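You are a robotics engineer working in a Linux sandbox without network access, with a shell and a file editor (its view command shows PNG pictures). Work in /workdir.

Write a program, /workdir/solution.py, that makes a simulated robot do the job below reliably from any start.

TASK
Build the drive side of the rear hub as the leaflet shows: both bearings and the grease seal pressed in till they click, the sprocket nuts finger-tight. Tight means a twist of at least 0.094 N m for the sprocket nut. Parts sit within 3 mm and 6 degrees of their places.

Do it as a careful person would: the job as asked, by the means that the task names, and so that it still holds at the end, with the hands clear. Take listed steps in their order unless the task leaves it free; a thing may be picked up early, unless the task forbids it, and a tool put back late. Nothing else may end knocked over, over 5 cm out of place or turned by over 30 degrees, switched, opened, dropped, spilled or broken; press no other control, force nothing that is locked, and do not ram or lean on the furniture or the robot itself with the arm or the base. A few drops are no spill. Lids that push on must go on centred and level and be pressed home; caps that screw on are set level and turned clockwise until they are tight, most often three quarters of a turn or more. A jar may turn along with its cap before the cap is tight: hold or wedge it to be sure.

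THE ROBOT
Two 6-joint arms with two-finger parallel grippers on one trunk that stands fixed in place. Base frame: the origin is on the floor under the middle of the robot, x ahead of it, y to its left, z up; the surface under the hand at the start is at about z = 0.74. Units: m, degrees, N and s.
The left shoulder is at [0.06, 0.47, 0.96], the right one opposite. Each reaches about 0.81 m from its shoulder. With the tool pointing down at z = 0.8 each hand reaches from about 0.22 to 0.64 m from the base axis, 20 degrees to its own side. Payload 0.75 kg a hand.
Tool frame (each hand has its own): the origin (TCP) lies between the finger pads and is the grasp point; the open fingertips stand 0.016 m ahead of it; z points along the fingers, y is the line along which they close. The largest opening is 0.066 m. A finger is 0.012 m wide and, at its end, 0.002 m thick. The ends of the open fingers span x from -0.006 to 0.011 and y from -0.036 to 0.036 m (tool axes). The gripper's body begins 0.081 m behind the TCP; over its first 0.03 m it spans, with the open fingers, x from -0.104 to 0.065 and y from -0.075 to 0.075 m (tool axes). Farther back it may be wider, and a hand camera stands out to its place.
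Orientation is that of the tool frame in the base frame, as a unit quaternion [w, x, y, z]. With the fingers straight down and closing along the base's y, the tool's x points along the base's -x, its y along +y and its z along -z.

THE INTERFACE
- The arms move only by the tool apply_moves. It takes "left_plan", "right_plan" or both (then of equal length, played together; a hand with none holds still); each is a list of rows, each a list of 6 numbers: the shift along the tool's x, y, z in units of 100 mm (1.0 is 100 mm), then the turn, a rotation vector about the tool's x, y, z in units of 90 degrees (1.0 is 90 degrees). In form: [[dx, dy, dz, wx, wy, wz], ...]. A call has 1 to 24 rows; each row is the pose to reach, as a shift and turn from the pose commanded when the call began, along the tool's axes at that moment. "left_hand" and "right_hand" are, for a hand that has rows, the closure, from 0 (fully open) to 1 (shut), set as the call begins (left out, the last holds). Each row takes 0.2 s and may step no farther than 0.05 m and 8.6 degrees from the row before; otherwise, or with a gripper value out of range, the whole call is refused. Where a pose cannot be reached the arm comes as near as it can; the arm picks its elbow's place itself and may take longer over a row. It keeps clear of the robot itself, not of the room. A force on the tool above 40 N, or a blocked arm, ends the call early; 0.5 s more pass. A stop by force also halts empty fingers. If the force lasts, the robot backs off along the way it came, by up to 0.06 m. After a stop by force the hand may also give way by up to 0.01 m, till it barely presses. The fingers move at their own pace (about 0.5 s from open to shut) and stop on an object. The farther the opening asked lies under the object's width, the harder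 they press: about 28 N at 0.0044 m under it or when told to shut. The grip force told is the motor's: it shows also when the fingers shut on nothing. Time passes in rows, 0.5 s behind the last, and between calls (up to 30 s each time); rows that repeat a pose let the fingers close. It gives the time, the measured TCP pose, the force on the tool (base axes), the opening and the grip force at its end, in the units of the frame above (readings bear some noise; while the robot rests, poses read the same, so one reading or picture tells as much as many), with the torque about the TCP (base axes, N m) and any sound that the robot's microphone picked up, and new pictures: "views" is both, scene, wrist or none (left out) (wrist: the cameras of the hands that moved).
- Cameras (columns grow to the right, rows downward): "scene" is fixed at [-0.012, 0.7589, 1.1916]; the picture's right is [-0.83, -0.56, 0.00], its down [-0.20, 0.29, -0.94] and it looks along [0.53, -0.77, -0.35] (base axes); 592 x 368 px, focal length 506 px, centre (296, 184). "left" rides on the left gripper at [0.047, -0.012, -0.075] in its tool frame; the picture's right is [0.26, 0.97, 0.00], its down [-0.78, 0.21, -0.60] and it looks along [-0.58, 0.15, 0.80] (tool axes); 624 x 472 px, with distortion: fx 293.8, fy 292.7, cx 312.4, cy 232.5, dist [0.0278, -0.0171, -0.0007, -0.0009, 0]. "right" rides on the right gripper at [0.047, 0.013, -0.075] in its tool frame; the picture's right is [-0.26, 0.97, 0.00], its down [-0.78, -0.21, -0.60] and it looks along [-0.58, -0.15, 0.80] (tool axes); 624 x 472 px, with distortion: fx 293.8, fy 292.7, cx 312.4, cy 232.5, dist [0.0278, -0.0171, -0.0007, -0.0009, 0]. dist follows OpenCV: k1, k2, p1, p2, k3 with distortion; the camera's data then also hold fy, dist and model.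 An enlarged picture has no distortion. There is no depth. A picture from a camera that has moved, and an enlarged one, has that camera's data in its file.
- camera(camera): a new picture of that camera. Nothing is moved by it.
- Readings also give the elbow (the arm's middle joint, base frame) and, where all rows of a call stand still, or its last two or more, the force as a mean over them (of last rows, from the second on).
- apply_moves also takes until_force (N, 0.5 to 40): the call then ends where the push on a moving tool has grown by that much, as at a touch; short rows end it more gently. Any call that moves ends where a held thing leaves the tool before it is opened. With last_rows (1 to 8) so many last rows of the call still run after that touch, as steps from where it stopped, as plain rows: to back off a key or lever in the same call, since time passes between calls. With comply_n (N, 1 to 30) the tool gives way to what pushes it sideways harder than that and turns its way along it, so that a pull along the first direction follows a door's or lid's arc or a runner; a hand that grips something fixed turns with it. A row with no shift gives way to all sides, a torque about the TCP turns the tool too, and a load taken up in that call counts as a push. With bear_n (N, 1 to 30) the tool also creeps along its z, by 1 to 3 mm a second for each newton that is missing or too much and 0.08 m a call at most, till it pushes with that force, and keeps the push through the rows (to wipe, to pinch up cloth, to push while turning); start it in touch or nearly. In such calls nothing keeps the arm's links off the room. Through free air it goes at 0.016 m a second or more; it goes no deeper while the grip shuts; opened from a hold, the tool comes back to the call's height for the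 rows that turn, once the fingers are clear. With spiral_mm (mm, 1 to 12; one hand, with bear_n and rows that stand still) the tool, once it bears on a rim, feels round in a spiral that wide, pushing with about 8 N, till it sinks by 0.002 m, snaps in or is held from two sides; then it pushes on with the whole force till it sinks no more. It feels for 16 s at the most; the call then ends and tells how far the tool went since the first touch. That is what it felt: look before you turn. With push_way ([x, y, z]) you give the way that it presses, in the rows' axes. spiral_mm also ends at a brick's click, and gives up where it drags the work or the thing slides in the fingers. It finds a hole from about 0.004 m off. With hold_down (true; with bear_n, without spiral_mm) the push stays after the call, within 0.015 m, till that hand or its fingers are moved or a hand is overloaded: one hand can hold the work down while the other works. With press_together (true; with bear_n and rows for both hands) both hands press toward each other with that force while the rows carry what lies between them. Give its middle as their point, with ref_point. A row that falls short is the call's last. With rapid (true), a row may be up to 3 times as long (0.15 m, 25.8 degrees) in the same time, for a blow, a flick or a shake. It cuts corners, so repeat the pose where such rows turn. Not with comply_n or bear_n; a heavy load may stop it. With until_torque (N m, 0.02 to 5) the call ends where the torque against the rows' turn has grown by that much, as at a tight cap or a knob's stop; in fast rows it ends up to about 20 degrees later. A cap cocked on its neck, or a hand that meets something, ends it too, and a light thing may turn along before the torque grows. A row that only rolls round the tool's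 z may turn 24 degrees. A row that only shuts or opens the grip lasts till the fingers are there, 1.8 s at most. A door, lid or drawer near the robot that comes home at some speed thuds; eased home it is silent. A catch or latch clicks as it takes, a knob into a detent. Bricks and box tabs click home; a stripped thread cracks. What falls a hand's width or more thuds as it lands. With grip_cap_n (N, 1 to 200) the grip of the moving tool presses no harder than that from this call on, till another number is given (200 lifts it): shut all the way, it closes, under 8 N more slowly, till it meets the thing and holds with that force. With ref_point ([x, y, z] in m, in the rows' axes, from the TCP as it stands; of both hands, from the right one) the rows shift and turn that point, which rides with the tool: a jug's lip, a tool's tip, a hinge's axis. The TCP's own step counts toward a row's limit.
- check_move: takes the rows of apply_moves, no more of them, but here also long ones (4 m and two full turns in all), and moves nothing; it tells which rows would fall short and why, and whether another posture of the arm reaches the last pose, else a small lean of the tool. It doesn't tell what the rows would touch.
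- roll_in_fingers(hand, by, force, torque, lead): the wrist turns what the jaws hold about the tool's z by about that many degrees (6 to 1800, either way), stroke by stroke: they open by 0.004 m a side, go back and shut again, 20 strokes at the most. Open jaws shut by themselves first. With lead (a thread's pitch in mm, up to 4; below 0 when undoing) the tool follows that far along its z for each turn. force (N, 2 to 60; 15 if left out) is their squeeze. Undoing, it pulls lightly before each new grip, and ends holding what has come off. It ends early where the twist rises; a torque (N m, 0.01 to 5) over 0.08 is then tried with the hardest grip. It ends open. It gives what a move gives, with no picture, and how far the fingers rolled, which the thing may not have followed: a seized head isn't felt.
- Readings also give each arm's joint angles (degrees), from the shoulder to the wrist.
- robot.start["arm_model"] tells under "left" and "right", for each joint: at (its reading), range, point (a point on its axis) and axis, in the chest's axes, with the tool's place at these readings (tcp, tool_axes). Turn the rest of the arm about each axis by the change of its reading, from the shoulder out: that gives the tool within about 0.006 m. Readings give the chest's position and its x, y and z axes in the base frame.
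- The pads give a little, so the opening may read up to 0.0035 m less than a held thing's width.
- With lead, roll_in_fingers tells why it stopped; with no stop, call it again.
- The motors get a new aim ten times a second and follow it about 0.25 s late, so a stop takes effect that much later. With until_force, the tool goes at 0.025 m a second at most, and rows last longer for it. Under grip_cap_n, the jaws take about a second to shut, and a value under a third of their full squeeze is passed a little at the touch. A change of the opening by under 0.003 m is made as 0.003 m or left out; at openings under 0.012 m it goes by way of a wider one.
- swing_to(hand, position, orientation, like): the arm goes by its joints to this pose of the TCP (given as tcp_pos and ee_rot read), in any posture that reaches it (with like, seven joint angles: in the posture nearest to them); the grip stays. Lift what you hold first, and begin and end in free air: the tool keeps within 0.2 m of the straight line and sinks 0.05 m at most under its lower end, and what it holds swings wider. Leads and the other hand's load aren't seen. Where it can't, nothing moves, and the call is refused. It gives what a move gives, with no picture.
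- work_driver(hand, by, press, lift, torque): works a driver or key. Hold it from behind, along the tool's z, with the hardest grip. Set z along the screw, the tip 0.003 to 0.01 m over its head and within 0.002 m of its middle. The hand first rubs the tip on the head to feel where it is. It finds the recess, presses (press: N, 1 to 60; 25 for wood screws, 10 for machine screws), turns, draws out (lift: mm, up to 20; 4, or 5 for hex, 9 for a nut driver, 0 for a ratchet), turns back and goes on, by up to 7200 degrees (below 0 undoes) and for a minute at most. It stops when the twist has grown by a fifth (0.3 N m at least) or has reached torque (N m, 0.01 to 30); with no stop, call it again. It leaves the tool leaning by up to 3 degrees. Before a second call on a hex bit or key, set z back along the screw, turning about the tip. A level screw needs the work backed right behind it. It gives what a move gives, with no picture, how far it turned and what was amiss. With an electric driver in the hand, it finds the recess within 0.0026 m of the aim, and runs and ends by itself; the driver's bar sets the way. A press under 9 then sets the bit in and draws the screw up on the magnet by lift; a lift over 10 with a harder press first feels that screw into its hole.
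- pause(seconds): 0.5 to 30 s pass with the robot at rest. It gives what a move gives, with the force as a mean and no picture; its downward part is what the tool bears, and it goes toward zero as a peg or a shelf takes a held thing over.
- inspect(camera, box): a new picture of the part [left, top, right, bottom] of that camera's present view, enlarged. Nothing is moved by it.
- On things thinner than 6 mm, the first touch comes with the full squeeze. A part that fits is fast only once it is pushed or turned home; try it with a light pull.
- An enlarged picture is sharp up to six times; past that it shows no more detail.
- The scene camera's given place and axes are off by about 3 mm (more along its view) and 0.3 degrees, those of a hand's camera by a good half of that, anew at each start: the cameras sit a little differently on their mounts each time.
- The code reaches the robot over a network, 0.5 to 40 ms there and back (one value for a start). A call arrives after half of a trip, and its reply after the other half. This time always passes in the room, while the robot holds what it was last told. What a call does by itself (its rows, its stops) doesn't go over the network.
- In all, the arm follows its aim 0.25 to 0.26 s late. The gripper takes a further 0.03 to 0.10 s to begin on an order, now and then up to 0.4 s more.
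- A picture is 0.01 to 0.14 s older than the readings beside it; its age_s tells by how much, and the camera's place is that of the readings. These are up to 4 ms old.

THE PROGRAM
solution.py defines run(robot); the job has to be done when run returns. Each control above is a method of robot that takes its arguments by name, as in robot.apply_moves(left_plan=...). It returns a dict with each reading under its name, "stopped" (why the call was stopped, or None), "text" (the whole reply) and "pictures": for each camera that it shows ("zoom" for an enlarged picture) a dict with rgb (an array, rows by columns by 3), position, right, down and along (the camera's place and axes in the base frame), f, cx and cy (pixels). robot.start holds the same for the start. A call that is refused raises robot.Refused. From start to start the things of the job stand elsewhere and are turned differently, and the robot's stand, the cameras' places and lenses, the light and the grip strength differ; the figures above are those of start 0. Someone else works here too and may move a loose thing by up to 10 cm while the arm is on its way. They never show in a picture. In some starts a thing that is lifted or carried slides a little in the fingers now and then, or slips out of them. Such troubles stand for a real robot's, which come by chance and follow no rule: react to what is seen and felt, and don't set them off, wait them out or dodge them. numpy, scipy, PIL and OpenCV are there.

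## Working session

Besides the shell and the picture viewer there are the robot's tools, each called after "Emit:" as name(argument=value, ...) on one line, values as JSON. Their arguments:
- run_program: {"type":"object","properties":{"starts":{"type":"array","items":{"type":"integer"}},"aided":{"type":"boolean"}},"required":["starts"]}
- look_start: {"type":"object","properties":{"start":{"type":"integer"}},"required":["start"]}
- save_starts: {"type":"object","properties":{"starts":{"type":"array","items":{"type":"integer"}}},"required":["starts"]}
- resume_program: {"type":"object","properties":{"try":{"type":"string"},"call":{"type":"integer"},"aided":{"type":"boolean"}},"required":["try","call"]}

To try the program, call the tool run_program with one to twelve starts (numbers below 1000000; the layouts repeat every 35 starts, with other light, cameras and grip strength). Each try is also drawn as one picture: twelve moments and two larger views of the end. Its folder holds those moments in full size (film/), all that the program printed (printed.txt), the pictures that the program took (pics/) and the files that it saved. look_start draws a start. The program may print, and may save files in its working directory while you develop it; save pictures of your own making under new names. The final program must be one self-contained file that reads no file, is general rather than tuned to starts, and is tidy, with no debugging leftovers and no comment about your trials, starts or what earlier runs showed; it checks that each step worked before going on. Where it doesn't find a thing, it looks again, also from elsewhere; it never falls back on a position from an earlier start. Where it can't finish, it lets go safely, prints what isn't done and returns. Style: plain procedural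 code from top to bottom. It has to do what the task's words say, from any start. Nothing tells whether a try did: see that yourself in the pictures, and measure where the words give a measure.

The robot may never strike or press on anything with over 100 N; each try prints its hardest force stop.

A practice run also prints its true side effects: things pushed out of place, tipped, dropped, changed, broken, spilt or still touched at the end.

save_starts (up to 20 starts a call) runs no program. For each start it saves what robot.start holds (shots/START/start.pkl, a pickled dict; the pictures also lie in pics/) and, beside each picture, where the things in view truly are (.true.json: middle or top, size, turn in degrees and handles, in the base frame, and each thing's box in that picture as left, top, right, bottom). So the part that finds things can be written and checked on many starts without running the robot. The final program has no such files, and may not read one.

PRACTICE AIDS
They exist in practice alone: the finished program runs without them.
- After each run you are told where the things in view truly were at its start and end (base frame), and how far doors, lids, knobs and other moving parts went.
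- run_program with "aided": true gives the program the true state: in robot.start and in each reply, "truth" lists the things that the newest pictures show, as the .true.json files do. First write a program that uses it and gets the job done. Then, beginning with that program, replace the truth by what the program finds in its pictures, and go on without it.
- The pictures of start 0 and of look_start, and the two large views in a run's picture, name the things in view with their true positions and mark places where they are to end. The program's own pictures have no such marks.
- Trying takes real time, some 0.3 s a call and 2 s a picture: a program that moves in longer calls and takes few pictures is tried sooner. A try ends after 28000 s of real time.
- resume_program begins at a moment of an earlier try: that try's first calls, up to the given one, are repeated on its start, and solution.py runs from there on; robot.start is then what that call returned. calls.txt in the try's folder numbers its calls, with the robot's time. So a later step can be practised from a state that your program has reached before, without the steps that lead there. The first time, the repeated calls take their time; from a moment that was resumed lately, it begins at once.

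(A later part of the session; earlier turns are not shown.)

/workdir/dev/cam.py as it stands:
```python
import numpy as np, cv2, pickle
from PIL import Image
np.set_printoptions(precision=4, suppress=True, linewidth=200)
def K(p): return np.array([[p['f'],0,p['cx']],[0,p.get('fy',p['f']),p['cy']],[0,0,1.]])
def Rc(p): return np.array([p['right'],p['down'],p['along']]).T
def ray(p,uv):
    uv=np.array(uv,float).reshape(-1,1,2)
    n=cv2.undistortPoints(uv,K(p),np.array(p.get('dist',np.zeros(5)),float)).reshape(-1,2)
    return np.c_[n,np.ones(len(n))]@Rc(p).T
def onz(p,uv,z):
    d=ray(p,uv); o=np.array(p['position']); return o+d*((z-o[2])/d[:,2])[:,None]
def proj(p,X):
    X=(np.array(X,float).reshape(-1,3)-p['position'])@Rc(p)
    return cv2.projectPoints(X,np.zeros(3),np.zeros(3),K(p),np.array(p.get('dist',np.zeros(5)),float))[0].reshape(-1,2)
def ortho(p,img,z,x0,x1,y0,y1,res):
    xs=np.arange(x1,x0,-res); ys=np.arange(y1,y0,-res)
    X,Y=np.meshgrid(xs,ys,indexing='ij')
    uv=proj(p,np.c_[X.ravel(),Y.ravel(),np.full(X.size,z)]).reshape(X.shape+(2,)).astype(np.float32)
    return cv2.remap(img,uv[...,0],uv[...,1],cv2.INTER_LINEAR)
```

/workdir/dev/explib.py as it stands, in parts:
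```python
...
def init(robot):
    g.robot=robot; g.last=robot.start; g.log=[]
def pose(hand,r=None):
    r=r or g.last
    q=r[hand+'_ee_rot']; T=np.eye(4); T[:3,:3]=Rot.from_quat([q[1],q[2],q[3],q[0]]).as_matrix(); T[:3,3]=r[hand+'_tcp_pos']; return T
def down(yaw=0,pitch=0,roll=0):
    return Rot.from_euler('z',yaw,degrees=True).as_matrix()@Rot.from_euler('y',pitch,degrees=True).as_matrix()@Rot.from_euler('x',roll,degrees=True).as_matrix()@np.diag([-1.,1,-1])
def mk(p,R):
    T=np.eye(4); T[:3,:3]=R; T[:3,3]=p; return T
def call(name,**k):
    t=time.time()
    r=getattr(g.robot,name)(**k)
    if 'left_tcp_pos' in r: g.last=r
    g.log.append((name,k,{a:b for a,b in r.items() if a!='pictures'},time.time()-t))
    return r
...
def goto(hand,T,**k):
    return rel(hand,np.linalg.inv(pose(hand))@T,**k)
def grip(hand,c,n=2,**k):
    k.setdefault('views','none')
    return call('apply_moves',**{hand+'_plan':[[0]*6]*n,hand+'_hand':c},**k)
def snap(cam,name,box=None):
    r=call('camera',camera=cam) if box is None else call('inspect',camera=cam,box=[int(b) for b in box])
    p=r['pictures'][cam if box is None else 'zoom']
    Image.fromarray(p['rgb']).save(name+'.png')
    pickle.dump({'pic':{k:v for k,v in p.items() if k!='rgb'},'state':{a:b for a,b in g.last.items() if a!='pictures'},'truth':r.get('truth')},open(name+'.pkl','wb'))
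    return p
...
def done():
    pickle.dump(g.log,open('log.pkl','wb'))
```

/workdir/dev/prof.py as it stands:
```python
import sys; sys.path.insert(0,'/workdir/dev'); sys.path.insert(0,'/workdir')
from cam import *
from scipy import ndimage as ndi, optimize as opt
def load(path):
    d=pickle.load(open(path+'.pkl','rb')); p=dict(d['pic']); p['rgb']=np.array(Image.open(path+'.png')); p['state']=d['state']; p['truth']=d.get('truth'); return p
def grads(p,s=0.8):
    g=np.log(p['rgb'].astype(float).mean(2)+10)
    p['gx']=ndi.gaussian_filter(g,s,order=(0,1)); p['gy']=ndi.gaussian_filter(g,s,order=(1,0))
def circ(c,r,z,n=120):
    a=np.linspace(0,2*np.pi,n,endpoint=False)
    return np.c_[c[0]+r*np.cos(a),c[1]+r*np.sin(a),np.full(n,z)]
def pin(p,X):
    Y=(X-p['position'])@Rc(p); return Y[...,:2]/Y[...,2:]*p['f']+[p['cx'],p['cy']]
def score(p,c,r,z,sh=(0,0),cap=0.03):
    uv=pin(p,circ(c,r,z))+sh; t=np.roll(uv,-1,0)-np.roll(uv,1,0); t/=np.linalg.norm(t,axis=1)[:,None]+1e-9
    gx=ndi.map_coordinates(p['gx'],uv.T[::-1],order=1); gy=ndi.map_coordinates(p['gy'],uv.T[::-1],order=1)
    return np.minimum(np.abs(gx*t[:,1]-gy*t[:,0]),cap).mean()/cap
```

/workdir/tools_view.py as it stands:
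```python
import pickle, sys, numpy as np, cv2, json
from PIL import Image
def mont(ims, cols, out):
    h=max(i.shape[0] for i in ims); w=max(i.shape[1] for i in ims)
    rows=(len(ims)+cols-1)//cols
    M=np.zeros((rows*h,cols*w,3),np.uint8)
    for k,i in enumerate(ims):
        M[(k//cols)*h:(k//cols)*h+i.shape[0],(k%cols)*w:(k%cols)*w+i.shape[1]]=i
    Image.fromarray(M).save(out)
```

```bash
cd /workdir; python3 - <<'EOF'
import sys; sys.path.insert(0,'dev')
from prof import *
from tools_view import mont
H={0:(0.5325,0),2:(0.5325,0.1),5:(0.5825,0)}
tops={0:(320,39.5),2:(873-592,70.5),5:(316,90.5)}
rs=np.arange(0.003,0.085,0.00025); zs=np.arange(0.885,0.75,-0.00025)
maps=[]
for s,uv in tops.items():
    p=load(f'runs/005_start{s}/hub1'); grads(p)
    sh=np.array(uv)-pin(p,np.array([[*H[s],0.877]]))[0]
    # refine sideways with best rim
    print(s,sh)
    a=np.linspace(0,2*np.pi,90,endpoint=False)
    M=np.zeros((len(zs),len(rs)))
    for i,z in enumerate(zs):
        X=np.stack([H[s][0]+rs[:,None]*np.cos(a),H[s][1]+rs[:,None]*np.sin(a),np.full((len(rs),90),z)],-1)
        uv=pin(p,X)+sh; t=np.roll(uv,-1,1)-np.roll(uv,1,1); t/=np.linalg.norm(t,axis=2)[...,None]
        gx=ndi.map_coordinates(p['gx'],[uv[...,1],uv[...,0]],order=1); gy=ndi.map_coordinates(p['gy'],[uv[...,1],uv[...,0]],order=1)
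        M[i]=np.minimum(np.abs(gx*t[...,1]-gy*t[...,0]),0.03).mean(1)/0.03
    maps.append(M)
    pk=(M==ndi.maximum_filter(M,7))&(M>0.52)
    print([(round(rs[j]*1000,1),round(zs[i]*1000,1),round(M[i,j],2)) for i,j in zip(*np.nonzero(pk))].__repr__().replace('np.float64',''))
ims=[np.repeat(np.clip((M-0.2)*400,0,255).astype(np.uint8)[...,None],3,2) for M in maps+[np.mean(maps,0)]]
mont(ims,4,'pics/m.png')
EOF
```

```text
0 [ 3.5883 14.1843]
[((11.5), (885.0), (0.55)), ((13.0), (885.0), (0.54)), ((5.0), (884.8), (0.67)), ((18.5), (884.3), (0.59)), ((7.3), (884.0), (0.67)), ((3.3), (883.5), (0.75)), ((15.3), (883.3), (0.6)), ((20.3), (883.0), (0.57)), ((3.5), (882.5), (0.68)), ((12.0), (882.3), (0.57)), ((6.3), (882.0), (0.62)), ((17.8), (882.0), (0.6)), ((10.5), (881.5), (0.56)), ((13.3), (881.5), (0.57)), ((3.0), (881.3), (0.68)), ((12.3), (881.0), (0.57)), ((20.3), (881.0), (0.53)), ((4.0), (880.3), (0.68)), ((14.3), (880.3), (0.59)), ((5.3), (880.0), (0.65)), ((10.3), (879.8), (0.62)), ((15.8), (879.8), (0.58)), ((3.0), (879.3), (0.72)), ((7.8), (878.5), (0.68)), ((12.0), (878.3), (0.61)), ((9.8), (877.5), (0.62)), ((4.8), (877.3), (0.93)), ((6.3), (876.0), (0.87)), ((23.5), (875.5), (0.52)), ((3.0), (874.5), (1.0)), ((3.0), (874.3), (1.0)), ((3.3), (874.3), (1.0)), ((20.0), (874.3), (0.54)), ((6.0), (873.3), (0.6)), ((18.8), (872.8), (0.55)), ((3.0), (872.5), (0.62)), ((24.5), (872.3), (0.52)), ((6.3), (871.8), (0.56)), ((53.5), (871.3), (0.57)), ((59.3), (871.3), (0.54)), ((22.5), (870.8), (0.55)), ((52.8), (868.3), (0.53)), ((36.0), (868.0), (0.54)), ((45.5), (867.5), (0.53)), ((32.8), (867.3), (0.55)), ((52.5), (867.0), (0.52)), ((34.8), (866.5), (0.57)), ((40.0), (866.5), (0.53)), ((31.8), (865.3), (0.59)), ((29.3), (865.0), (0.54)), ((41.0), (864.5), (0.56)), ((34.3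), (864.3), (0.53)), ((31.5), (863.8), (0.52)), ((40.3), (863.5), (0.52)), ((22.8), (862.5), (0.55)), ((82.3), (861.3), (0.54)), ((25.3), (861.0), (0.61)), ((84.0), (860.5), (0.53)), ((28.5), (860.3), (0.57)), ((23.0), (860.0), (0.58)), ((26.0), (859.8), (0.59)), ((24.3), (859.3), (0.56)), ((82.5), (859.0), (0.56)), ((83.8), (859.0), (0.56)), ((49.8), (858.5), (0.52)), ((19.5), (858.3), (0.52)), ((84.8), (855.8), (0.54)), ((11.5), (853.0), (0.53)), ((84.5), (852.5), (0.57)), ((10.0), (852.3), (0.54)), ((84.3), (850.3), (0.52)), ((82.8), (849.3), (0.56)), ((84.3), (848.8), (0.52)), ((37.5), (842.8), (0.57)), ((39.3), (842.0), (0.6)), ((36.8), (840.8), (0.53)), ((42.8), (840.8), (0.53)), ((44.5), (840.3), (0.53)), ((36.8), (839.8), (0.53)), ((45.8), (839.8), (0.52)), ((50.5), (839.8), (0.53)), ((56.3), (839.8), (0.52)), ((10.5), (838.5), (0.55)), ((47.5), (838.5), (0.58)), ((11.8), (838.0), (0.56)), ((15.0), (837.8), (0.54)), ((52.5), (837.5), (0.57)), ((14.0), (837.0), (0.54)), ((16.3), (837.0), (0.56)), ((45.3), (837.0), (0.52)), ((12.3), (836.8), (0.53)), ((55.0), (836.5), (0.55)), ((68.8), (836.0), (0.57)), ((49.0), (835.5), (0.52)), ((66.8), (835.3), (0.59)), ((20.0), (834.5), (0.9)), ((23.3), (833.8), (0.91)), ((19.0), (833.5), (0.93)), ((62.5), (833.5), (0.69)), ((55.0), (833.3), (0.53)), ((15.5), (832.3), (0.62)), ((20.0), (832.3), (0.83)), ((25.0), (832.0), (0.57)), ((6.3), (831.5), (0.54)), ((23.3), (831.5), (0.6)), ((65.3), (831.5), (0.88)), ((59.0), (831.0), (0.97)), ((12.0), (830.8), (0.66)), ((15.3), (830.0), (0.67)), ((26.5), (830.0), (0.71)), ((9.8), (829.5), (0.67)), ((62.8), (829.5), (0.8)), ((13.5), (829.3), (0.64)), ((23.5), (828.8), (0.71)), ((11.5), (828.5), (0.66)), ((6.8), (828.3), (0.76)), ((59.3), (828.0), (0.57)), ((29.0), (827.5), (0.82)), ((58.0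), (827.5), (0.52)), ((8.8), (827.3), (0.77)), ((7.3), (826.8), (0.74)), ((3.3), (826.5), (0.93)), ((20.5), (826.5), (0.62)), ((22.3), (825.8), (0.54)), ((18.3), (825.5), (0.6)), ((3.5), (825.3), (0.93)), ((26.0), (825.0), (0.63)), ((20.3), (824.5), (0.58)), ((15.0), (824.3), (0.68)), ((8.0), (823.8), (0.55)), ((22.3), (823.5), (0.57)), ((48.0), (823.3), (0.54)), ((16.5), (823.0), (0.63)), ((20.8), (823.0), (0.58)), ((11.3), (822.8), (0.7)), ((44.8), (822.8), (0.55)), ((46.0), (822.5), (0.54)), ((9.5), (822.3), (0.72)), ((19.0), (822.3), (0.65)), ((14.0), (822.0), (0.66)), ((8.0), (821.5), (0.66)), ((11.8), (821.3), (0.64)), ((16.3), (821.3), (0.67)), ((41.3), (820.5), (0.53)), ((4.5), (820.0), (0.56)), ((39.5), (819.8), (0.53)), ((3.0), (819.5), (0.64)), ((30.5), (819.5), (0.54)), ((38.5), (819.3), (0.55)), ((32.5), (818.5), (0.57)), ((3.0), (818.0), (0.77)), ((28.0), (818.0), (0.58)), ((35.5), (818.0), (0.55)), ((34.0), (817.8), (0.56)), ((26.8), (817.5), (0.56)), ((32.3), (816.8), (0.68)), ((3.0), (816.3), (0.89)), ((30.5), (816.3), (0.65)), ((84.8), (816.3), (0.54)), ((26.8), (816.0), (0.6)), ((83.3), (815.5), (0.54)), ((9.5), (815.0), (0.58)), ((27.8), (814.8), (0.63)), ((81.3), (814.5), (0.53)), ((82.8), (814.0), (0.53)), ((83.8), (813.8), (0.53)), ((5.5), (813.5), (0.56)), ((9.5), (813.5), (0.53)), ((81.0), (813.3), (0.52)), ((16.0), (813.0), (0.57)), ((23.5), (813.0), (0.54)), ((77.8), (813.0), (0.56)), ((79.0), (813.0), (0.54)), ((21.3), (812.3), (0.59)), ((12.8), (812.0), (0.56)), ((18.5), (812.0), (0.63)), ((76.5), (811.8), (0.59)), ((19.8), (811.5), (0.62)), ((79.8), (811.5), (0.54)), ((11.0), (811.3), (0.65)), ((78.0), (810.8), (0.57)), ((17.0), (810.5), (0.65)), ((73.3), (810.3), (0.59)), ((74.3), (810.3), (0.59)), ((11.8), (810.0), (0.58)), ((7.5), (809.5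), (0.58)), ((70.5), (809.5), (0.63)), ((14.3), (809.3), (0.62)), ((77.8), (809.3), (0.53)), ((5.3), (808.8), (0.65)), ((68.5), (808.8), (0.65)), ((82.3), (808.8), (0.57)), ((72.8), (808.5), (0.57)), ((8.0), (808.3), (0.58)), ((12.0), (808.3), (0.63)), ((70.0), (808.3), (0.63)), ((76.3), (808.3), (0.55)), ((80.5), (808.3), (0.56)), ((83.5), (808.3), (0.54)), ((3.3), (807.8), (0.64)), ((6.0), (807.5), (0.62)), ((65.5), (807.5), (0.7)), ((79.5), (807.3), (0.54)), ((73.8), (807.0), (0.54)), ((67.5), (806.8), (0.67)), ((80.5), (806.8), (0.54)), ((3.3), (806.3), (0.85)), ((4.8), (805.8), (0.83)), ((65.8), (805.8), (0.69)), ((70.0), (805.8), (0.58)), ((74.5), (805.5), (0.67)), ((64.5), (805.3), (0.71)), ((69.0), (804.8), (0.59)), ((3.0), (804.5), (0.9)), ((75.0), (804.3), (0.79)), ((79.8), (804.3), (0.55)), ((67.5), (804.0), (0.57)), ((71.3), (803.5), (0.56)), ((62.8), (803.3), (0.63)), ((6.8), (803.0), (0.52)), ((61.0), (803.0), (0.61)), ((68.8), (802.8), (0.57)), ((58.5), (802.0), (0.59)), ((75.0), (802.0), (0.76)), ((64.0), (801.8), (0.59)), ((66.5), (801.8), (0.62)), ((65.5), (801.3), (0.62)), ((55.3), (801.0), (0.53)), ((73.8), (800.8), (0.72)), ((69.0), (800.5), (0.6)), ((58.8), (800.0), (0.55)), ((64.5), (800.0), (0.6)), ((57.5), (799.8), (0.54)), ((72.0), (799.8), (0.69)), ((70.8), (799.5), (0.67)), ((65.5), (799.3), (0.6)), ((53.5), (798.5), (0.59)), ((67.5), (798.0), (0.6)), ((63.0), (797.8), (0.53)), ((49.0), (797.0), (0.54)), ((50.8), (796.8), (0.56)), ((57.3), (796.8), (0.61)), ((60.0), (796.8), (0.58)), ((56.3), (796.5), (0.6)), ((64.8), (796.5), (0.59)), ((49.0), (795.8), (0.54)), ((63.3), (795.8), (0.58)), ((53.5), (795.3), (0.57)), ((62.0), (794.8), (0.59)), ((55.5), (794.5), (0.6)), ((60.5), (794.5), (0.6)), ((51.0), (794.0), (0.56)), ((49.8), (793.5), (0.52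)), ((58.5), (793.5), (0.59)), ((53.0), (793.3), (0.58)), ((51.5), (793.0), (0.56)), ((36.5), (792.3), (0.52)), ((49.5), (792.0), (0.54)), ((39.3), (791.8), (0.55)), ((53.8), (791.5), (0.55)), ((45.0), (791.3), (0.55)), ((36.0), (790.8), (0.53)), ((52.5), (790.8), (0.55)), ((42.3), (790.5), (0.58)), ((46.8), (790.5), (0.59)), ((51.5), (790.3), (0.56)), ((44.8), (789.5), (0.59)), ((49.8), (789.5), (0.58)), ((40.0), (789.3), (0.58)), ((43.8), (789.0), (0.6)), ((48.5), (789.0), (0.62)), ((38.0), (788.8), (0.55)), ((52.8), (788.8), (0.52)), ((42.0), (788.5), (0.6)), ((45.3), (788.5), (0.57)), ((51.0), (788.0), (0.52)), ((44.5), (787.0), (0.6)), ((42.5), (786.5), (0.55)), ((46.5), (786.3), (0.54)), ((15.3), (778.5), (0.53)), ((18.8), (777.8), (0.53)), ((3.0), (777.3), (0.94)), ((17.8), (777.3), (0.55)), ((21.3), (776.5), (0.56)), ((11.8), (776.3), (0.59)), ((17.8), (775.0), (0.64)), ((23.5), (775.0), (0.52)), ((9.3), (774.3), (0.85)), ((15.8), (774.0), (0.64)), ((19.5), (774.0), (0.62)), ((21.0), (773.5), (0.58)), ((8.3), (773.0), (0.85)), ((13.0), (773.0), (0.81)), ((5.8), (772.0), (0.79)), ((15.8), (771.5), (0.79)), ((13.8), (771.3), (0.77)), ((3.3), (770.8), (0.91)), ((8.3), (770.8), (0.78)), ((5.5), (769.8), (0.85)), ((20.3), (769.8), (0.59)), ((10.5), (769.5), (0.8)), ((21.5), (769.0), (0.53)), ((3.8), (768.8), (0.88)), ((8.5), (768.5), (0.82)), ((6.8), (767.5), (0.8)), ((11.0), (767.3), (0.69)), ((13.0), (766.5), (0.6)), ((4.3), (766.3), (0.82))]
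2 [-4.9384 -1.4926]
[((17.5), (885.0), (0.54)), ((18.5), (885.0), (0.53)), ((20.5), (885.0), (0.55)), ((24.0), (884.3), (0.54)), ((22.0), (883.8), (0.54)), ((26.0), (881.0), (0.53)), ((44.8), (879.3), (0.52)), ((34.8), (878.8), (0.56)), ((36.5), (878.5), (0.56)), ((38.5), (878.5), (0.54)), ((4.3), (877.8), (0.98)), ((41.5), (877.5), (0.55)), ((32.3), (877.0), (0.54)), ((35.3), (876.8), (0.58)), ((39.3), (876.5), (0.58)), ((6.3), (876.3), (0.98)), ((37.8), (876.0), (0.59)), ((31.3), (875.5), (0.52)), ((41.0), (875.3), (0.55)), ((33.8), (875.0), (0.62)), ((38.5), (874.8), (0.59)), ((3.0), (873.3), (0.89)), ((43.0), (873.3), (0.54)), ((45.8), (873.3), (0.53)), ((37.3), (873.0), (0.61)), ((35.0), (872.8), (0.62)), ((39.8), (872.5), (0.55)), ((42.8), (872.3), (0.54)), ((36.5), (871.5), (0.6)), ((44.0), (871.5), (0.55)), ((5.8), (871.0), (0.61)), ((35.0), (870.8), (0.62)), ((41.0), (870.0), (0.56)), ((4.3), (869.8), (0.57)), ((33.0), (869.8), (0.53)), ((49.8), (869.5), (0.52)), ((42.8), (869.0), (0.6)), ((44.0), (869.0), (0.59)), ((47.3), (868.8), (0.56)), ((39.0), (868.5), (0.56)), ((54.5), (868.3), (0.52)), ((62.0), (868.3), (0.55)), ((38.0), (867.8), (0.55)), ((40.8), (867.3), (0.57)), ((58.8), (867.3), (0.56)), ((51.5), (866.5), (0.52)), ((55.3), (866.5), (0.56)), ((42.8), (866.3), (0.61)), ((60.0), (866.3), (0.53)), ((54.0), (865.8), (0.55)), ((21.3), (865.3), (0.54)), ((41.5), (865.3), (0.59)), ((44.5), (865.3), (0.58)), ((47.8), (865.3), (0.59)), ((56.3), (865.3), (0.57)), ((42.5), (864.5), (0.59)), ((53.3), (864.5), (0.56)), ((21.5), (864.3), (0.55)), ((46.5), (864.3), (0.6)), ((58.0), (864.0), (0.56)), ((41.0), (863.5), (0.56)), ((49.8), (863.5), (0.58)), ((54.8), (863.3), (0.59)), ((44.5), (862.8), (0.55)), ((23.8), (862.3), (0.61)), ((51.5), (862.0), (0.6)), ((21.0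), (861.8), (0.54)), ((45.8), (861.8), (0.54)), ((53.0), (861.8), (0.61)), ((26.0), (861.5), (0.59)), ((55.8), (860.8), (0.58)), ((59.5), (860.8), (0.54)), ((22.8), (860.5), (0.57)), ((27.5), (860.5), (0.55)), ((50.0), (860.5), (0.65)), ((21.5), (860.3), (0.54)), ((47.3), (860.3), (0.57)), ((53.3), (860.0), (0.61)), ((24.0), (859.8), (0.54)), ((48.5), (859.5), (0.62)), ((57.3), (859.5), (0.54)), ((59.5), (858.5), (0.52)), ((26.5), (858.3), (0.54)), ((51.8), (858.3), (0.62)), ((57.3), (858.0), (0.59)), ((50.8), (857.3), (0.6)), ((25.3), (857.0), (0.53)), ((27.5), (857.0), (0.52)), ((33.5), (856.5), (0.64)), ((46.8), (856.5), (0.55)), ((55.5), (856.5), (0.58)), ((53.0), (856.3), (0.55)), ((35.5), (855.0), (0.67)), ((28.8), (854.5), (0.52)), ((31.3), (854.5), (0.6)), ((36.0), (853.8), (0.69)), ((43.0), (853.3), (0.55)), ((33.8), (852.8), (0.65)), ((31.8), (852.3), (0.59)), ((35.0), (851.8), (0.64)), ((39.0), (851.5), (0.69)), ((36.8), (850.3), (0.64)), ((41.3), (850.0), (0.7)), ((38.0), (849.5), (0.66)), ((35.8), (849.3), (0.64)), ((8.3), (849.0), (0.52)), ((43.5), (848.5), (0.67)), ((34.0), (847.8), (0.52)), ((40.3), (847.8), (0.66)), ((38.3), (847.5), (0.62)), ((6.5), (847.3), (0.55)), ((45.3), (847.3), (0.71)), ((76.3), (846.8), (0.55)), ((72.8), (846.3), (0.54)), ((8.5), (845.8), (0.55)), ((43.3), (845.5), (0.69)), ((74.5), (845.5), (0.55)), ((11.0), (845.0), (0.54)), ((73.5), (844.8), (0.55)), ((49.3), (844.5), (0.66)), ((23.3), (844.3), (0.54)), ((10.5), (844.0), (0.53)), ((45.5), (844.0), (0.67)), ((11.5), (843.8), (0.54)), ((22.3), (843.5), (0.55)), ((40.0), (843.3), (0.57)), ((15.8), (843.0), (0.61)), ((44.8), (842.8), (0.64)), ((75.3), (842.8), (0.55)), ((13.3), (842.5), (0.61)), ((14.8), (842.0), (0.63)), ((20.3), (842.0), (0.58)), ((21.8), (842.0), (0.57)), ((38.5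), (842.0), (0.54)), ((22.8), (841.3), (0.56)), ((49.5), (841.0), (0.55)), ((13.0), (840.8), (0.61)), ((50.8), (840.3), (0.53)), ((72.0), (840.0), (0.54)), ((17.0), (839.8), (0.71)), ((35.5), (839.5), (0.53)), ((41.0), (839.5), (0.53)), ((20.8), (839.3), (0.64)), ((23.8), (839.3), (0.65)), ((39.5), (839.3), (0.54)), ((51.3), (839.3), (0.53)), ((28.0), (839.0), (0.55)), ((37.5), (838.8), (0.54)), ((56.8), (838.8), (0.55)), ((35.0), (838.3), (0.54)), ((22.3), (837.8), (0.72)), ((21.0), (837.0), (0.77)), ((38.5), (836.5), (0.53)), ((24.3), (836.3), (0.72)), ((36.8), (836.3), (0.53)), ((55.8), (836.3), (0.61)), ((60.3), (836.3), (0.62)), ((6.3), (835.3), (0.54)), ((19.8), (835.3), (0.92)), ((35.3), (835.3), (0.57)), ((61.8), (835.3), (0.73)), ((22.8), (834.8), (0.93)), ((26.3), (834.5), (0.61)), ((6.3), (833.3), (0.52)), ((8.5), (833.3), (0.55)), ((27.8), (833.3), (0.67)), ((32.3), (833.0), (0.6)), ((64.0), (833.0), (0.98)), ((34.0), (832.8), (0.62)), ((60.0), (832.8), (0.98)), ((20.8), (832.0), (0.85)), ((26.0), (832.0), (0.75)), ((4.5), (831.8), (0.56)), ((15.8), (831.3), (0.63)), ((59.0), (831.3), (0.98)), ((31.8), (831.0), (0.66)), ((6.0), (830.8), (0.64)), ((23.3), (829.8), (0.87)), ((17.5), (829.5), (0.69)), ((28.0), (829.3), (0.91)), ((12.5), (828.8), (0.72)), ((61.8), (828.8), (0.83)), ((7.0), (828.3), (0.65)), ((28.5), (828.3), (0.92)), ((3.5), (828.0), (0.6)), ((54.8), (827.8), (0.53)), ((26.0), (827.5), (0.7)), ((10.5), (827.3), (0.78)), ((4.3), (827.0), (0.59)), ((13.8), (826.8), (0.74)), ((9.5), (826.3), (0.78)), ((20.3), (826.0), (0.71)), ((12.3), (825.8), (0.74)), ((58.3), (825.8), (0.6)), ((51.8), (825.3), (0.55)), ((19.3), (825.0), (0.72)), ((23.5), (825.0), (0.66)), ((30.0), (825.0), (0.64)), ((25.0), (824.3), (0.69)), ((6.5), (824.0), (0.78)), ((17.8), (824.0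), (0.81)), ((49.8), (823.5), (0.52)), ((55.5), (823.5), (0.61)), ((9.8), (823.3), (0.82)), ((22.8), (823.3), (0.72)), ((48.8), (822.8), (0.53)), ((54.3), (822.5), (0.6)), ((6.0), (822.3), (0.8)), ((15.5), (822.3), (0.74)), ((53.3), (821.5), (0.59)), ((3.0), (821.3), (0.84)), ((75.3), (821.3), (0.53)), ((20.3), (821.0), (0.79)), ((45.8), (820.3), (0.56)), ((51.8), (820.3), (0.62)), ((74.0), (820.3), (0.54)), ((4.5), (819.8), (0.84)), ((12.0), (819.5), (0.77)), ((19.3), (819.3), (0.74)), ((15.0), (819.0), (0.71)), ((76.3), (818.8), (0.63)), ((3.5), (818.3), (0.9)), ((13.8), (818.0), (0.72)), ((48.8), (817.8), (0.58)), ((74.5), (817.0), (0.55)), ((77.0), (816.8), (0.63)), ((8.0), (816.5), (0.77)), ((15.5), (816.3), (0.76)), ((46.5), (816.3), (0.57)), ((73.3), (816.3), (0.57)), ((9.5), (816.0), (0.75)), ((27.5), (815.8), (0.53)), ((75.0), (815.8), (0.55)), ((7.3), (815.5), (0.79)), ((10.3), (815.0), (0.76)), ((72.0), (815.0), (0.58)), ((84.3), (815.0), (0.52)), ((3.3), (814.8), (0.67)), ((28.3), (814.5), (0.55)), ((9.5), (814.0), (0.76)), ((25.5), (814.0), (0.53)), ((43.0), (814.0), (0.53)), ((44.3), (814.0), (0.56)), ((71.0), (814.0), (0.61)), ((82.0), (814.0), (0.58)), ((5.0), (813.8), (0.75)), ((29.3), (813.8), (0.55)), ((12.0), (813.5), (0.75)), ((72.3), (813.0), (0.61)), ((83.3), (812.8), (0.61)), ((6.8), (812.5), (0.74)), ((31.5), (812.3), (0.57)), ((3.0), (812.0), (0.68)), ((28.3), (812.0), (0.55)), ((69.0), (812.0), (0.61)), ((25.3), (811.3), (0.54)), ((71.8), (811.3), (0.61)), ((70.5), (811.0), (0.61)), ((78.5), (811.0), (0.55)), ((8.3), (810.5), (0.68)), ((34.0), (810.5), (0.53)), ((67.3), (810.5), (0.61)), ((69.5), (810.5), (0.6)), ((4.5), (810.0), (0.73)), ((25.0), (810.0), (0.53)), ((29.0), (810.0), (0.68)), ((79.8), (810.0), (0.55)), ((14.5), (809.8), (0.53)),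 ((22.3), (809.8), (0.52)), ((67.8), (809.5), (0.62)), ((31.5), (809.3), (0.59)), ((72.0), (809.3), (0.57)), ((28.0), (809.0), (0.65)), ((69.5), (809.0), (0.62)), ((79.0), (809.0), (0.57)), ((6.0), (808.8), (0.71)), ((65.3), (808.8), (0.71)), ((76.3), (808.8), (0.56)), ((3.0), (808.5), (0.81)), ((26.8), (808.0), (0.62)), ((30.8), (807.8), (0.6)), ((67.8), (807.8), (0.66)), ((25.5), (807.3), (0.61)), ((33.8), (807.3), (0.57)), ((20.8), (806.8), (0.57)), ((66.5), (806.8), (0.68)), ((29.3), (806.5), (0.61)), ((18.3), (806.0), (0.53)), ((24.5), (806.0), (0.62)), ((20.0), (805.8), (0.55)), ((28.0), (805.8), (0.59)), ((34.5), (805.8), (0.6)), ((65.0), (805.0), (0.8)), ((74.5), (804.8), (0.74)), ((31.5), (803.8), (0.63)), ((21.8), (803.5), (0.68)), ((17.3), (803.3), (0.54)), ((25.5), (803.3), (0.6)), ((67.8), (803.3), (0.65)), ((74.8), (803.3), (0.75)), ((3.0), (803.0), (0.55)), ((29.0), (802.8), (0.63)), ((63.5), (802.5), (0.78)), ((10.8), (802.3), (0.54)), ((24.0), (802.3), (0.65)), ((19.8), (801.8), (0.68)), ((15.3), (801.5), (0.53)), ((28.3), (801.3), (0.67)), ((68.3), (801.3), (0.6)), ((12.8), (800.8), (0.6)), ((75.5), (800.8), (0.58)), ((20.8), (800.3), (0.69)), ((69.3), (799.8), (0.67)), ((72.0), (799.8), (0.73)), ((26.8), (799.3), (0.71)), ((76.8), (799.0), (0.52)), ((73.8), (798.8), (0.64)), ((15.5), (798.5), (0.68)), ((19.3), (798.3), (0.68)), ((64.3), (798.0), (0.65)), ((30.5), (797.5), (0.52)), ((24.0), (797.3), (0.66)), ((67.8), (797.3), (0.71)), ((69.3), (797.3), (0.72)), ((57.0), (797.0), (0.61)), ((13.5), (796.8), (0.61)), ((58.0), (796.8), (0.61)), ((17.3), (796.5), (0.69)), ((72.0), (796.5), (0.66)), ((55.3), (796.3), (0.57)), ((22.0), (795.8), (0.69)), ((61.8), (795.8), (0.6)), ((67.5), (795.8), (0.73)), ((56.5), (795.3), (0.58)), ((71.0), (795.3), (0.65)), ((15.0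), (794.5), (0.69)), ((60.8), (794.5), (0.63)), ((69.5), (794.5), (0.68)), ((73.0), (794.5), (0.6)), ((77.0), (794.5), (0.53)), ((63.0), (794.3), (0.62)), ((20.3), (794.0), (0.69)), ((25.5), (793.8), (0.53)), ((55.8), (793.5), (0.58)), ((80.0), (793.5), (0.57)), ((24.5), (793.0), (0.57)), ((26.3), (792.8), (0.53)), ((59.5), (792.8), (0.6)), ((61.5), (792.8), (0.61)), ((63.5), (792.8), (0.63)), ((74.5), (792.8), (0.6)), ((18.3), (792.5), (0.66)), ((73.5), (792.5), (0.61)), ((52.8), (792.3), (0.55)), ((27.3), (791.8), (0.54)), ((57.3), (791.8), (0.59)), ((17.3), (791.3), (0.67)), ((75.0), (791.0), (0.62)), ((25.8), (790.8), (0.55)), ((72.3), (790.5), (0.56)), ((52.8), (790.3), (0.54)), ((56.5), (790.3), (0.58)), ((60.5), (790.3), (0.64)), ((76.5), (790.3), (0.68)), ((26.8), (790.0), (0.54)), ((29.3), (790.0), (0.52)), ((49.5), (790.0), (0.53)), ((64.5), (789.8), (0.61)), ((73.5), (789.8), (0.59)), ((27.8), (789.0), (0.53)), ((46.5), (789.0), (0.54)), ((54.5), (788.5), (0.56)), ((75.3), (788.5), (0.64)), ((49.3), (788.3), (0.54)), ((62.5), (788.3), (0.6)), ((45.0), (788.0), (0.55)), ((77.0), (788.0), (0.61)), ((58.3), (787.8), (0.63)), ((46.5), (787.5), (0.57)), ((55.8), (787.5), (0.57)), ((74.0), (787.5), (0.63)), ((5.8), (786.8), (0.55)), ((47.8), (786.8), (0.56)), ((60.8), (786.8), (0.58)), ((62.5), (786.8), (0.56)), ((72.8), (786.8), (0.61)), ((44.5), (786.5), (0.58)), ((52.3), (786.5), (0.59)), ((57.0), (786.5), (0.6)), ((50.5), (785.5), (0.59)), ((10.0), (785.3), (0.58)), ((55.0), (785.0), (0.61)), ((71.5), (785.0), (0.56)), ((43.5), (784.8), (0.56)), ((59.5), (784.8), (0.57)), ((68.3), (784.8), (0.53)), ((3.0), (784.5), (0.66)), ((82.3), (784.5), (0.52)), ((8.5), (784.3), (0.59)), ((57.3), (784.0), (0.55)), ((73.3), (784.0), (0.55)), ((54.0), (783.8), (0.6)), ((37.8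), (783.3), (0.52)), ((69.0), (783.3), (0.59)), ((44.5), (782.8), (0.53)), ((71.8), (782.8), (0.57)), ((49.3), (782.3), (0.63)), ((65.5), (782.3), (0.52)), ((70.5), (782.0), (0.57)), ((51.5), (781.8), (0.62)), ((67.8), (781.8), (0.56)), ((5.5), (781.5), (0.77)), ((35.8), (781.5), (0.55)), ((4.0), (780.8), (0.79)), ((39.5), (780.8), (0.58)), ((46.0), (780.8), (0.6)), ((55.3), (780.8), (0.62)), ((69.5), (780.8), (0.6)), ((49.8), (780.5), (0.62)), ((53.8), (780.5), (0.63)), ((48.5), (779.5), (0.61)), ((37.0), (779.3), (0.59)), ((51.8), (778.8), (0.66)), ((38.8), (778.0), (0.56)), ((3.0), (777.8), (0.65)), ((53.5), (777.8), (0.61)), ((50.8), (777.5), (0.63)), ((66.0), (777.3), (0.58)), ((35.5), (777.0), (0.59)), ((62.3), (776.8), (0.61)), ((43.3), (776.5), (0.63)), ((45.8), (776.5), (0.59)), ((65.8), (776.3), (0.58)), ((75.0), (776.3), (0.53)), ((44.3), (775.5), (0.63)), ((41.3), (774.8), (0.65)), ((65.0), (774.8), (0.55)), ((49.5), (774.5), (0.58)), ((60.3), (774.3), (0.55)), ((38.3), (774.0), (0.58)), ((47.0), (773.8), (0.6)), ((42.3), (773.5), (0.61)), ((58.5), (773.3), (0.58)), ((74.8), (773.3), (0.53)), ((39.8), (773.0), (0.63)), ((45.8), (772.5), (0.62)), ((63.8), (771.5), (0.58)), ((44.3), (771.0), (0.58)), ((61.5), (770.5), (0.54)), ((42.3), (770.0), (0.58)), ((34.5), (769.5), (0.52)), ((37.5), (769.3), (0.56)), ((59.5), (769.0), (0.54)), ((61.5), (769.0), (0.52)), ((25.5), (768.5), (0.54)), ((52.8), (768.0), (0.54)), ((36.3), (767.8), (0.54)), ((60.8), (767.8), (0.52)), ((22.8), (767.5), (0.56)), ((20.3), (767.3), (0.54)), ((33.5), (767.3), (0.55)), ((23.8), (767.0), (0.57)), ((34.5), (766.8), (0.54)), ((40.5), (766.8), (0.52)), ((58.5), (766.5), (0.53)), ((50.8), (766.0), (0.53)), ((22.5), (765.3), (0.59)), ((36.8), (764.8), (0.53)), ((18.3), (764.3), (0.54)), ((26.8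), (764.0), (0.58)), ((31.8), (763.8), (0.6)), ((28.3), (763.0), (0.61)), ((19.8), (762.8), (0.57)), ((25.5), (762.8), (0.58)), ((30.5), (762.8), (0.61)), ((29.3), (762.5), (0.62)), ((34.5), (762.5), (0.56)), ((21.0), (762.3), (0.55)), ((26.5), (762.0), (0.59)), ((29.0), (761.5), (0.62)), ((28.0), (760.5), (0.62)), ((31.3), (760.0), (0.62)), ((23.8), (759.8), (0.6)), ((33.0), (759.3), (0.55)), ((25.5), (758.8), (0.59)), ((30.3), (758.8), (0.6)), ((40.8), (757.0), (0.52)), ((27.8), (756.0), (0.59)), ((37.0), (753.8), (0.54)), ((3.8), (752.3), (0.54)), ((6.5), (751.0), (0.56)), ((3.0), (750.3), (0.62)), ((5.0), (750.3), (0.57))]
< truncated lines 5-6 >
...), (0.73)), ((32.5), (820.8), (0.64)), ((11.0), (820.5), (0.87)), ((72.5), (820.3), (0.66)), ((69.3), (819.8), (0.66)), ((17.8), (819.0), (0.79)), ((73.5), (819.0), (0.68)), ((52.5), (818.8), (0.71)), ((23.5), (818.5), (0.73)), ((31.8), (818.5), (0.63)), ((34.0), (818.5), (0.61)), ((19.0), (817.8), (0.77)), ((68.3), (817.8), (0.67)), ((11.3), (817.5), (0.74)), ((56.5), (817.0), (0.76)), ((11.3), (816.0), (0.75)), ((50.8), (816.0), (0.64)), ((29.8), (815.8), (0.7)), ((7.5), (815.5), (0.8)), ((22.0), (815.5), (0.82)), ((32.5), (815.5), (0.65)), ((55.3), (814.8), (0.79)), ((71.3), (814.8), (0.81)), ((25.8), (814.5), (0.52)), ((14.8), (814.3), (0.72)), ((65.8), (813.5), (0.56)), ((13.8), (813.3), (0.73)), ((20.5), (813.3), (0.8)), ((6.3), (813.0), (0.78)), ((9.0), (813.0), (0.76)), ((15.8), (813.0), (0.7)), ((72.0), (813.0), (0.81)), ((31.8), (812.8), (0.64)), ((33.0), (812.3), (0.63)), ((65.8), (812.3), (0.56)), ((78.5), (812.3), (0.57)), ((16.0), (812.0), (0.7)), ((59.8), (812.0), (0.56)), ((53.8), (811.8), (0.75)), ((29.8), (811.5), (0.66)), ((14.5), (811.3), (0.7)), ((69.5), (811.3), (0.66)), ((32.5), (810.8), (0.64)), ((26.5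), (810.5), (0.68)), ((80.0), (810.3), (0.55)), ((28.8), (810.0), (0.69)), ((29.8), (809.5), (0.67)), ((11.5), (809.3), (0.72)), ((70.5), (809.3), (0.66)), ((7.5), (809.0), (0.84)), ((3.0), (808.3), (0.8)), ((68.8), (807.8), (0.67)), ((75.8), (807.5), (0.74)), ((24.8), (807.0), (0.73)), ((28.5), (807.0), (0.73)), ((62.5), (807.0), (0.64)), ((59.8), (806.8), (0.58)), ((9.3), (806.0), (0.77)), ((68.3), (806.0), (0.67)), ((4.5), (805.8), (0.76)), ((31.0), (805.8), (0.65)), ((74.8), (805.8), (0.83)), ((15.8), (805.3), (0.68)), ((19.0), (805.3), (0.54)), ((26.8), (805.3), (0.73)), ((29.3), (805.3), (0.71)), ((61.5), (805.0), (0.66)), ((64.0), (804.8), (0.79)), ((10.0), (804.5), (0.74)), ((78.0), (804.5), (0.62)), ((29.3), (803.8), (0.72)), ((74.5), (803.8), (0.81)), ((25.8), (803.5), (0.73)), ((22.5), (803.0), (0.73)), ((3.0), (802.8), (0.84)), ((60.3), (802.3), (0.63)), ((79.5), (802.3), (0.62)), ((6.5), (801.5), (0.76)), ((28.3), (801.5), (0.73)), ((24.3), (801.0), (0.7)), ((80.5), (801.0), (0.61)), ((5.5), (800.8), (0.76)), ((21.3), (800.8), (0.71)), ((64.3), (800.8), (0.87)), ((7.8), (800.5), (0.73)), ((12.8), (800.5), (0.71)), ((61.8), (800.0), (0.74)), ((73.5), (799.5), (0.74)), ((23.3), (799.3), (0.71)), ((26.5), (798.8), (0.68)), ((11.3), (798.3), (0.67)), ((22.8), (798.3), (0.71)), ((24.8), (798.3), (0.68)), ((19.8), (798.0), (0.69)), ((6.0), (797.8), (0.72)), ((26.3), (797.5), (0.68)), ((63.8), (797.5), (0.84)), ((74.3), (797.5), (0.64)), ((83.8), (797.0), (0.53)), ((76.3), (796.8), (0.65)), ((3.0), (796.3), (0.82)), ((10.0), (796.3), (0.69)), ((20.8), (796.3), (0.69)), ((25.3), (795.5), (0.67)), ((23.5), (795.3), (0.66)), ((9.0), (795.0), (0.7)), ((84.8), (794.8), (0.59)), ((22.0), (794.0), (0.67)), ((24.0), (793.8), (0.65)), ((69.5), (793.5), (0.81)), ((17.0), (793.0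), (0.63)), ((71.0), (792.5), (0.81)), ((19.0), (792.3), (0.7)), ((75.0), (791.5), (0.72)), ((15.5), (791.3), (0.61)), ((6.5), (790.8), (0.66)), ((18.3), (790.8), (0.69)), ((3.0), (790.3), (0.55)), ((40.5), (790.3), (0.53)), ((20.5), (790.0), (0.69)), ((34.5), (790.0), (0.55)), ((73.3), (790.0), (0.76)), ((83.8), (789.8), (0.55)), ((19.5), (789.5), (0.71)), ((60.5), (789.3), (0.61)), ((69.0), (789.3), (0.84)), ((72.5), (788.8), (0.76)), ((84.3), (788.5), (0.54)), ((13.8), (788.0), (0.64)), ((33.8), (787.8), (0.58)), ((4.3), (787.3), (0.69)), ((60.0), (787.3), (0.6)), ((16.0), (787.0), (0.74)), ((37.8), (787.0), (0.57)), ((19.3), (786.8), (0.76)), ((71.5), (786.8), (0.79)), ((32.8), (786.3), (0.57)), ((55.8), (786.3), (0.55)), ((15.3), (786.0), (0.72)), ((75.0), (786.0), (0.73)), ((57.3), (785.8), (0.57)), ((3.0), (785.3), (0.67)), ((67.0), (785.3), (0.73)), ((19.0), (785.0), (0.75)), ((71.3), (785.0), (0.77)), ((59.0), (784.5), (0.59)), ((77.0), (784.5), (0.64)), ((79.8), (784.5), (0.73)), ((14.3), (784.3), (0.7)), ((31.5), (784.3), (0.54)), ((55.0), (784.0), (0.58)), ((57.3), (784.0), (0.55)), ((11.0), (783.8), (0.59)), ((18.3), (783.8), (0.76)), ((61.0), (783.8), (0.54)), ((36.5), (783.3), (0.63)), ((68.8), (783.3), (0.72)), ((15.8), (783.0), (0.75)), ((55.8), (783.0), (0.57)), ((80.0), (783.0), (0.76)), ((13.0), (782.3), (0.67)), ((54.3), (782.3), (0.57)), ((65.5), (782.3), (0.71)), ((69.0), (782.3), (0.72)), ((72.8), (782.3), (0.71)), ((17.5), (782.0), (0.73)), ((56.3), (782.0), (0.58)), ((78.0), (782.0), (0.77)), ((15.8), (781.8), (0.76)), ((63.0), (781.0), (0.67)), ((35.0), (780.8), (0.61)), ((55.3), (780.8), (0.56)), ((78.8), (780.8), (0.75)), ((54.0), (780.3), (0.54)), ((67.3), (780.0), (0.72)), ((62.5), (779.5), (0.66)), ((64.0), (779.5), (0.68)), ((78.5), (779.5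), (0.74)), ((14.0), (779.3), (0.71)), ((68.0), (778.8), (0.71)), ((7.3), (778.5), (0.54)), ((10.5), (778.5), (0.63)), ((55.5), (778.3), (0.54)), ((63.5), (777.8), (0.69)), ((75.8), (777.8), (0.79)), ((81.5), (777.8), (0.67)), ((13.3), (777.5), (0.7)), ((32.8), (777.0), (0.6)), ((67.8), (776.8), (0.68)), ((70.3), (776.5), (0.61)), ((66.5), (776.3), (0.69)), ((64.8), (776.0), (0.66)), ((76.8), (776.0), (0.79)), ((8.8), (775.8), (0.61)), ((62.5), (775.8), (0.66)), ((12.5), (775.5), (0.72)), ((5.5), (775.3), (0.57)), ((64.5), (774.8), (0.67)), ((79.5), (774.5), (0.71)), ((30.5), (774.3), (0.6)), ((61.8), (774.3), (0.66)), ((66.3), (774.0), (0.72)), ((82.5), (774.0), (0.55)), ((75.0), (773.5), (0.79)), ((70.5), (773.3), (0.63)), ((7.0), (773.0), (0.59)), ((24.8), (773.0), (0.6)), ((60.5), (772.8), (0.66)), ((68.5), (772.5), (0.56)), ((49.5), (772.3), (0.52)), ((63.3), (772.0), (0.7)), ((78.0), (771.8), (0.65)), ((74.5), (771.5), (0.79)), ((64.8), (771.3), (0.7)), ((23.3), (770.8), (0.64)), ((8.8), (770.3), (0.66)), ((69.0), (770.3), (0.58)), ((59.5), (770.0), (0.62)), ((64.5), (770.0), (0.73)), ((48.0), (769.5), (0.53)), ((56.3), (769.0), (0.57)), ((59.0), (769.0), (0.61)), ((73.5), (768.5), (0.78)), ((71.0), (768.0), (0.69)), ((66.0), (767.8), (0.57)), ((21.5), (767.5), (0.62)), ((27.0), (767.3), (0.68)), ((67.5), (767.0), (0.55)), ((25.0), (766.8), (0.64)), ((49.3), (766.8), (0.52)), ((3.0), (766.0), (0.58)), ((67.3), (765.8), (0.57)), ((57.0), (765.5), (0.61)), ((63.5), (765.3), (0.55)), ((69.3), (765.3), (0.65)), ((54.3), (765.0), (0.56)), ((61.5), (765.0), (0.66)), ((43.3), (764.8), (0.52)), ((72.8), (764.8), (0.72)), ((75.0), (764.5), (0.65)), ((19.3), (764.0), (0.53)), ((25.0), (764.0), (0.69)), ((29.8), (764.0), (0.56)), ((53.8), (764.0), (0.56)), ((71.3), (764.0), (0.66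)), ((68.8), (763.5), (0.65)), ((42.0), (763.0), (0.53)), ((74.5), (763.0), (0.66)), ((71.0), (762.8), (0.65)), ((24.3), (762.5), (0.68)), ((46.5), (762.5), (0.52)), ((54.8), (762.3), (0.59)), ((59.3), (762.0), (0.63)), ((30.8), (761.8), (0.53)), ((43.3), (761.8), (0.55)), ((69.5), (761.8), (0.65)), ((4.0), (761.5), (0.69)), ((75.8), (761.5), (0.63)), ((70.5), (760.5), (0.64)), ((59.0), (760.3), (0.62)), ((3.0), (760.0), (0.73)), ((22.8), (760.0), (0.63)), ((51.0), (760.0), (0.54)), ((68.3), (760.0), (0.64)), ((72.8), (759.8), (0.64)), ((22.3), (759.0), (0.63)), ((27.8), (759.0), (0.57)), ((34.3), (759.0), (0.53)), ((45.3), (759.0), (0.52)), ((68.0), (758.5), (0.65)), ((73.5), (758.3), (0.65)), ((26.3), (758.0), (0.54)), ((32.5), (758.0), (0.57)), ((49.5), (758.0), (0.54)), ((21.5), (757.8), (0.6)), ((52.8), (757.8), (0.54)), ((57.5), (757.8), (0.61)), ((72.0), (757.8), (0.61)), ((65.5), (757.5), (0.6)), ((28.3), (757.3), (0.52)), ((41.3), (756.8), (0.57)), ((27.8), (756.3), (0.52)), ((50.8), (756.3), (0.55)), ((70.3), (756.0), (0.58)), ((53.5), (755.8), (0.52)), ((37.3), (755.5), (0.61)), ((56.3), (755.3), (0.59)), ((64.3), (755.3), (0.6)), ((73.5), (755.3), (0.62)), ((32.5), (755.0), (0.57)), ((42.3), (755.0), (0.57)), ((38.8), (754.8), (0.61)), ((50.8), (754.8), (0.55)), ((65.5), (754.5), (0.64)), ((29.8), (754.3), (0.55)), ((19.3), (754.0), (0.54)), ((75.3), (753.5), (0.56)), ((57.5), (753.3), (0.53)), ((30.8), (752.3), (0.58)), ((37.0), (752.3), (0.64)), ((47.0), (752.3), (0.58)), ((49.5), (752.3), (0.59)), ((64.5), (752.3), (0.62)), ((75.3), (751.8), (0.55)), ((72.8), (751.5), (0.56)), ((36.0), (750.8), (0.66)), ((48.8), (750.8), (0.6)), ((63.8), (750.8), (0.61)), ((35.0), (750.5), (0.66)), ((51.3), (750.5), (0.58)), ((53.3), (750.5), (0.57)), ((29.0), (750.3), (0.53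)), ((32.5), (750.3), (0.59)), ((38.8), (750.3), (0.64)), ((45.0), (750.3), (0.6)), ((61.3), (750.3), (0.54)), ((67.0), (750.3), (0.54))]
```

View /workdir/pics/m.png

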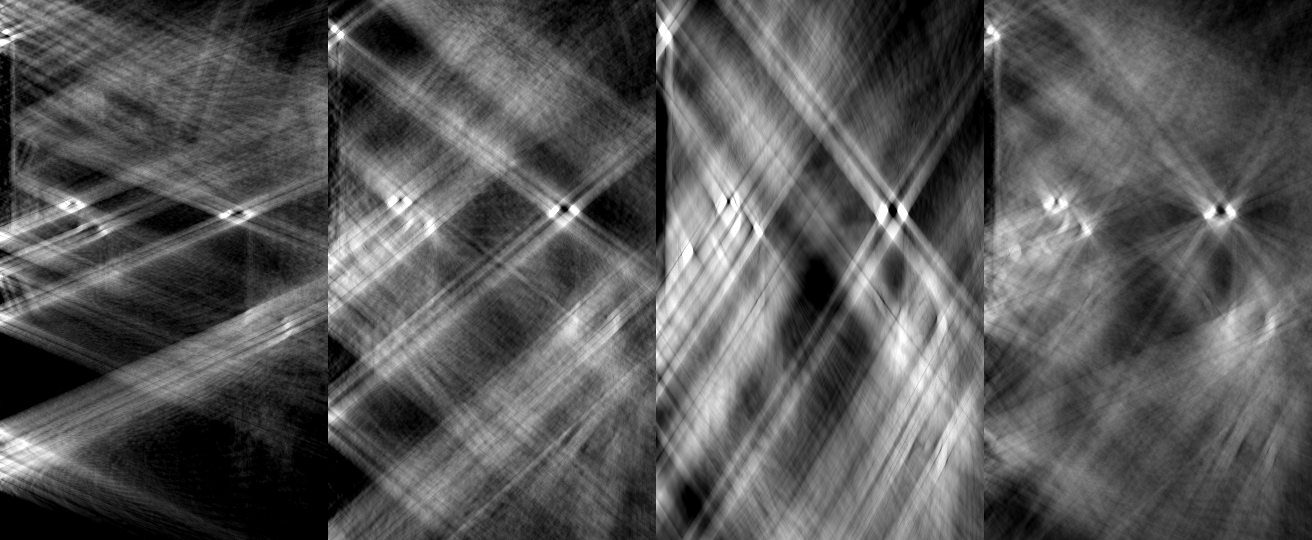

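```bash
cd /workdir
cat >> dev/explib.py <<'EOF'
def quat(R):
    q=Rot.from_matrix(R).as_quat(); return [float(q[3]),*map(float,q[:3])]
def swing(hand,C):
    return call('swing_to',hand=hand,position=[float(v) for v in C[:3,3]],orientation=quat(C[:3,:3]))
EOF
cat > solution.py <<'EOF'
import sys; sys.path.insert(0,'/workdir/dev')
from explib import *
from cam import *
def run(robot):
    init(robot)
    sc=robot.start['pictures']['scene']
    goto('right',mk([0.2,-0.35,1.15],down(0)))
    P=np.array([0.27,0.40,0.97])
    d=P-sc['position']; d/=np.linalg.norm(d)
    az=np.degrees(np.arctan2(d[1],d[0])); el=np.degrees(np.arcsin(-d[2]))
    print(az,el)
    def look(name):
        T=pose('left'); u,v=proj(sc,T[:3,3]-0.04*T[:3,2])[0]
        snap('scene',name,[u-140,v-87,u+140,v+87])
        u,v=proj(sc,T[:3,3])[0]
        snap('scene',name+'z',[u-65,v-40,u+65,v+40])
    R=down(az,el)   # tool x along the line of sight
    for c in (0,0.7,1):
        swing('left',mk(P,R)); grip('left',c,4); look(f'gx{c}'); snap('left',f'own{c}')
    swing('left',mk(P,R@Rot.from_euler('z',90,degrees=True).as_matrix())); look('gy1')
    grip('left',0,4); look('gy0')
    swing('left',mk(P,R@Rot.from_euler('z',45,degrees=True).as_matrix())); look('gd0')
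    done()
EOF
```

```text
(no output)
```

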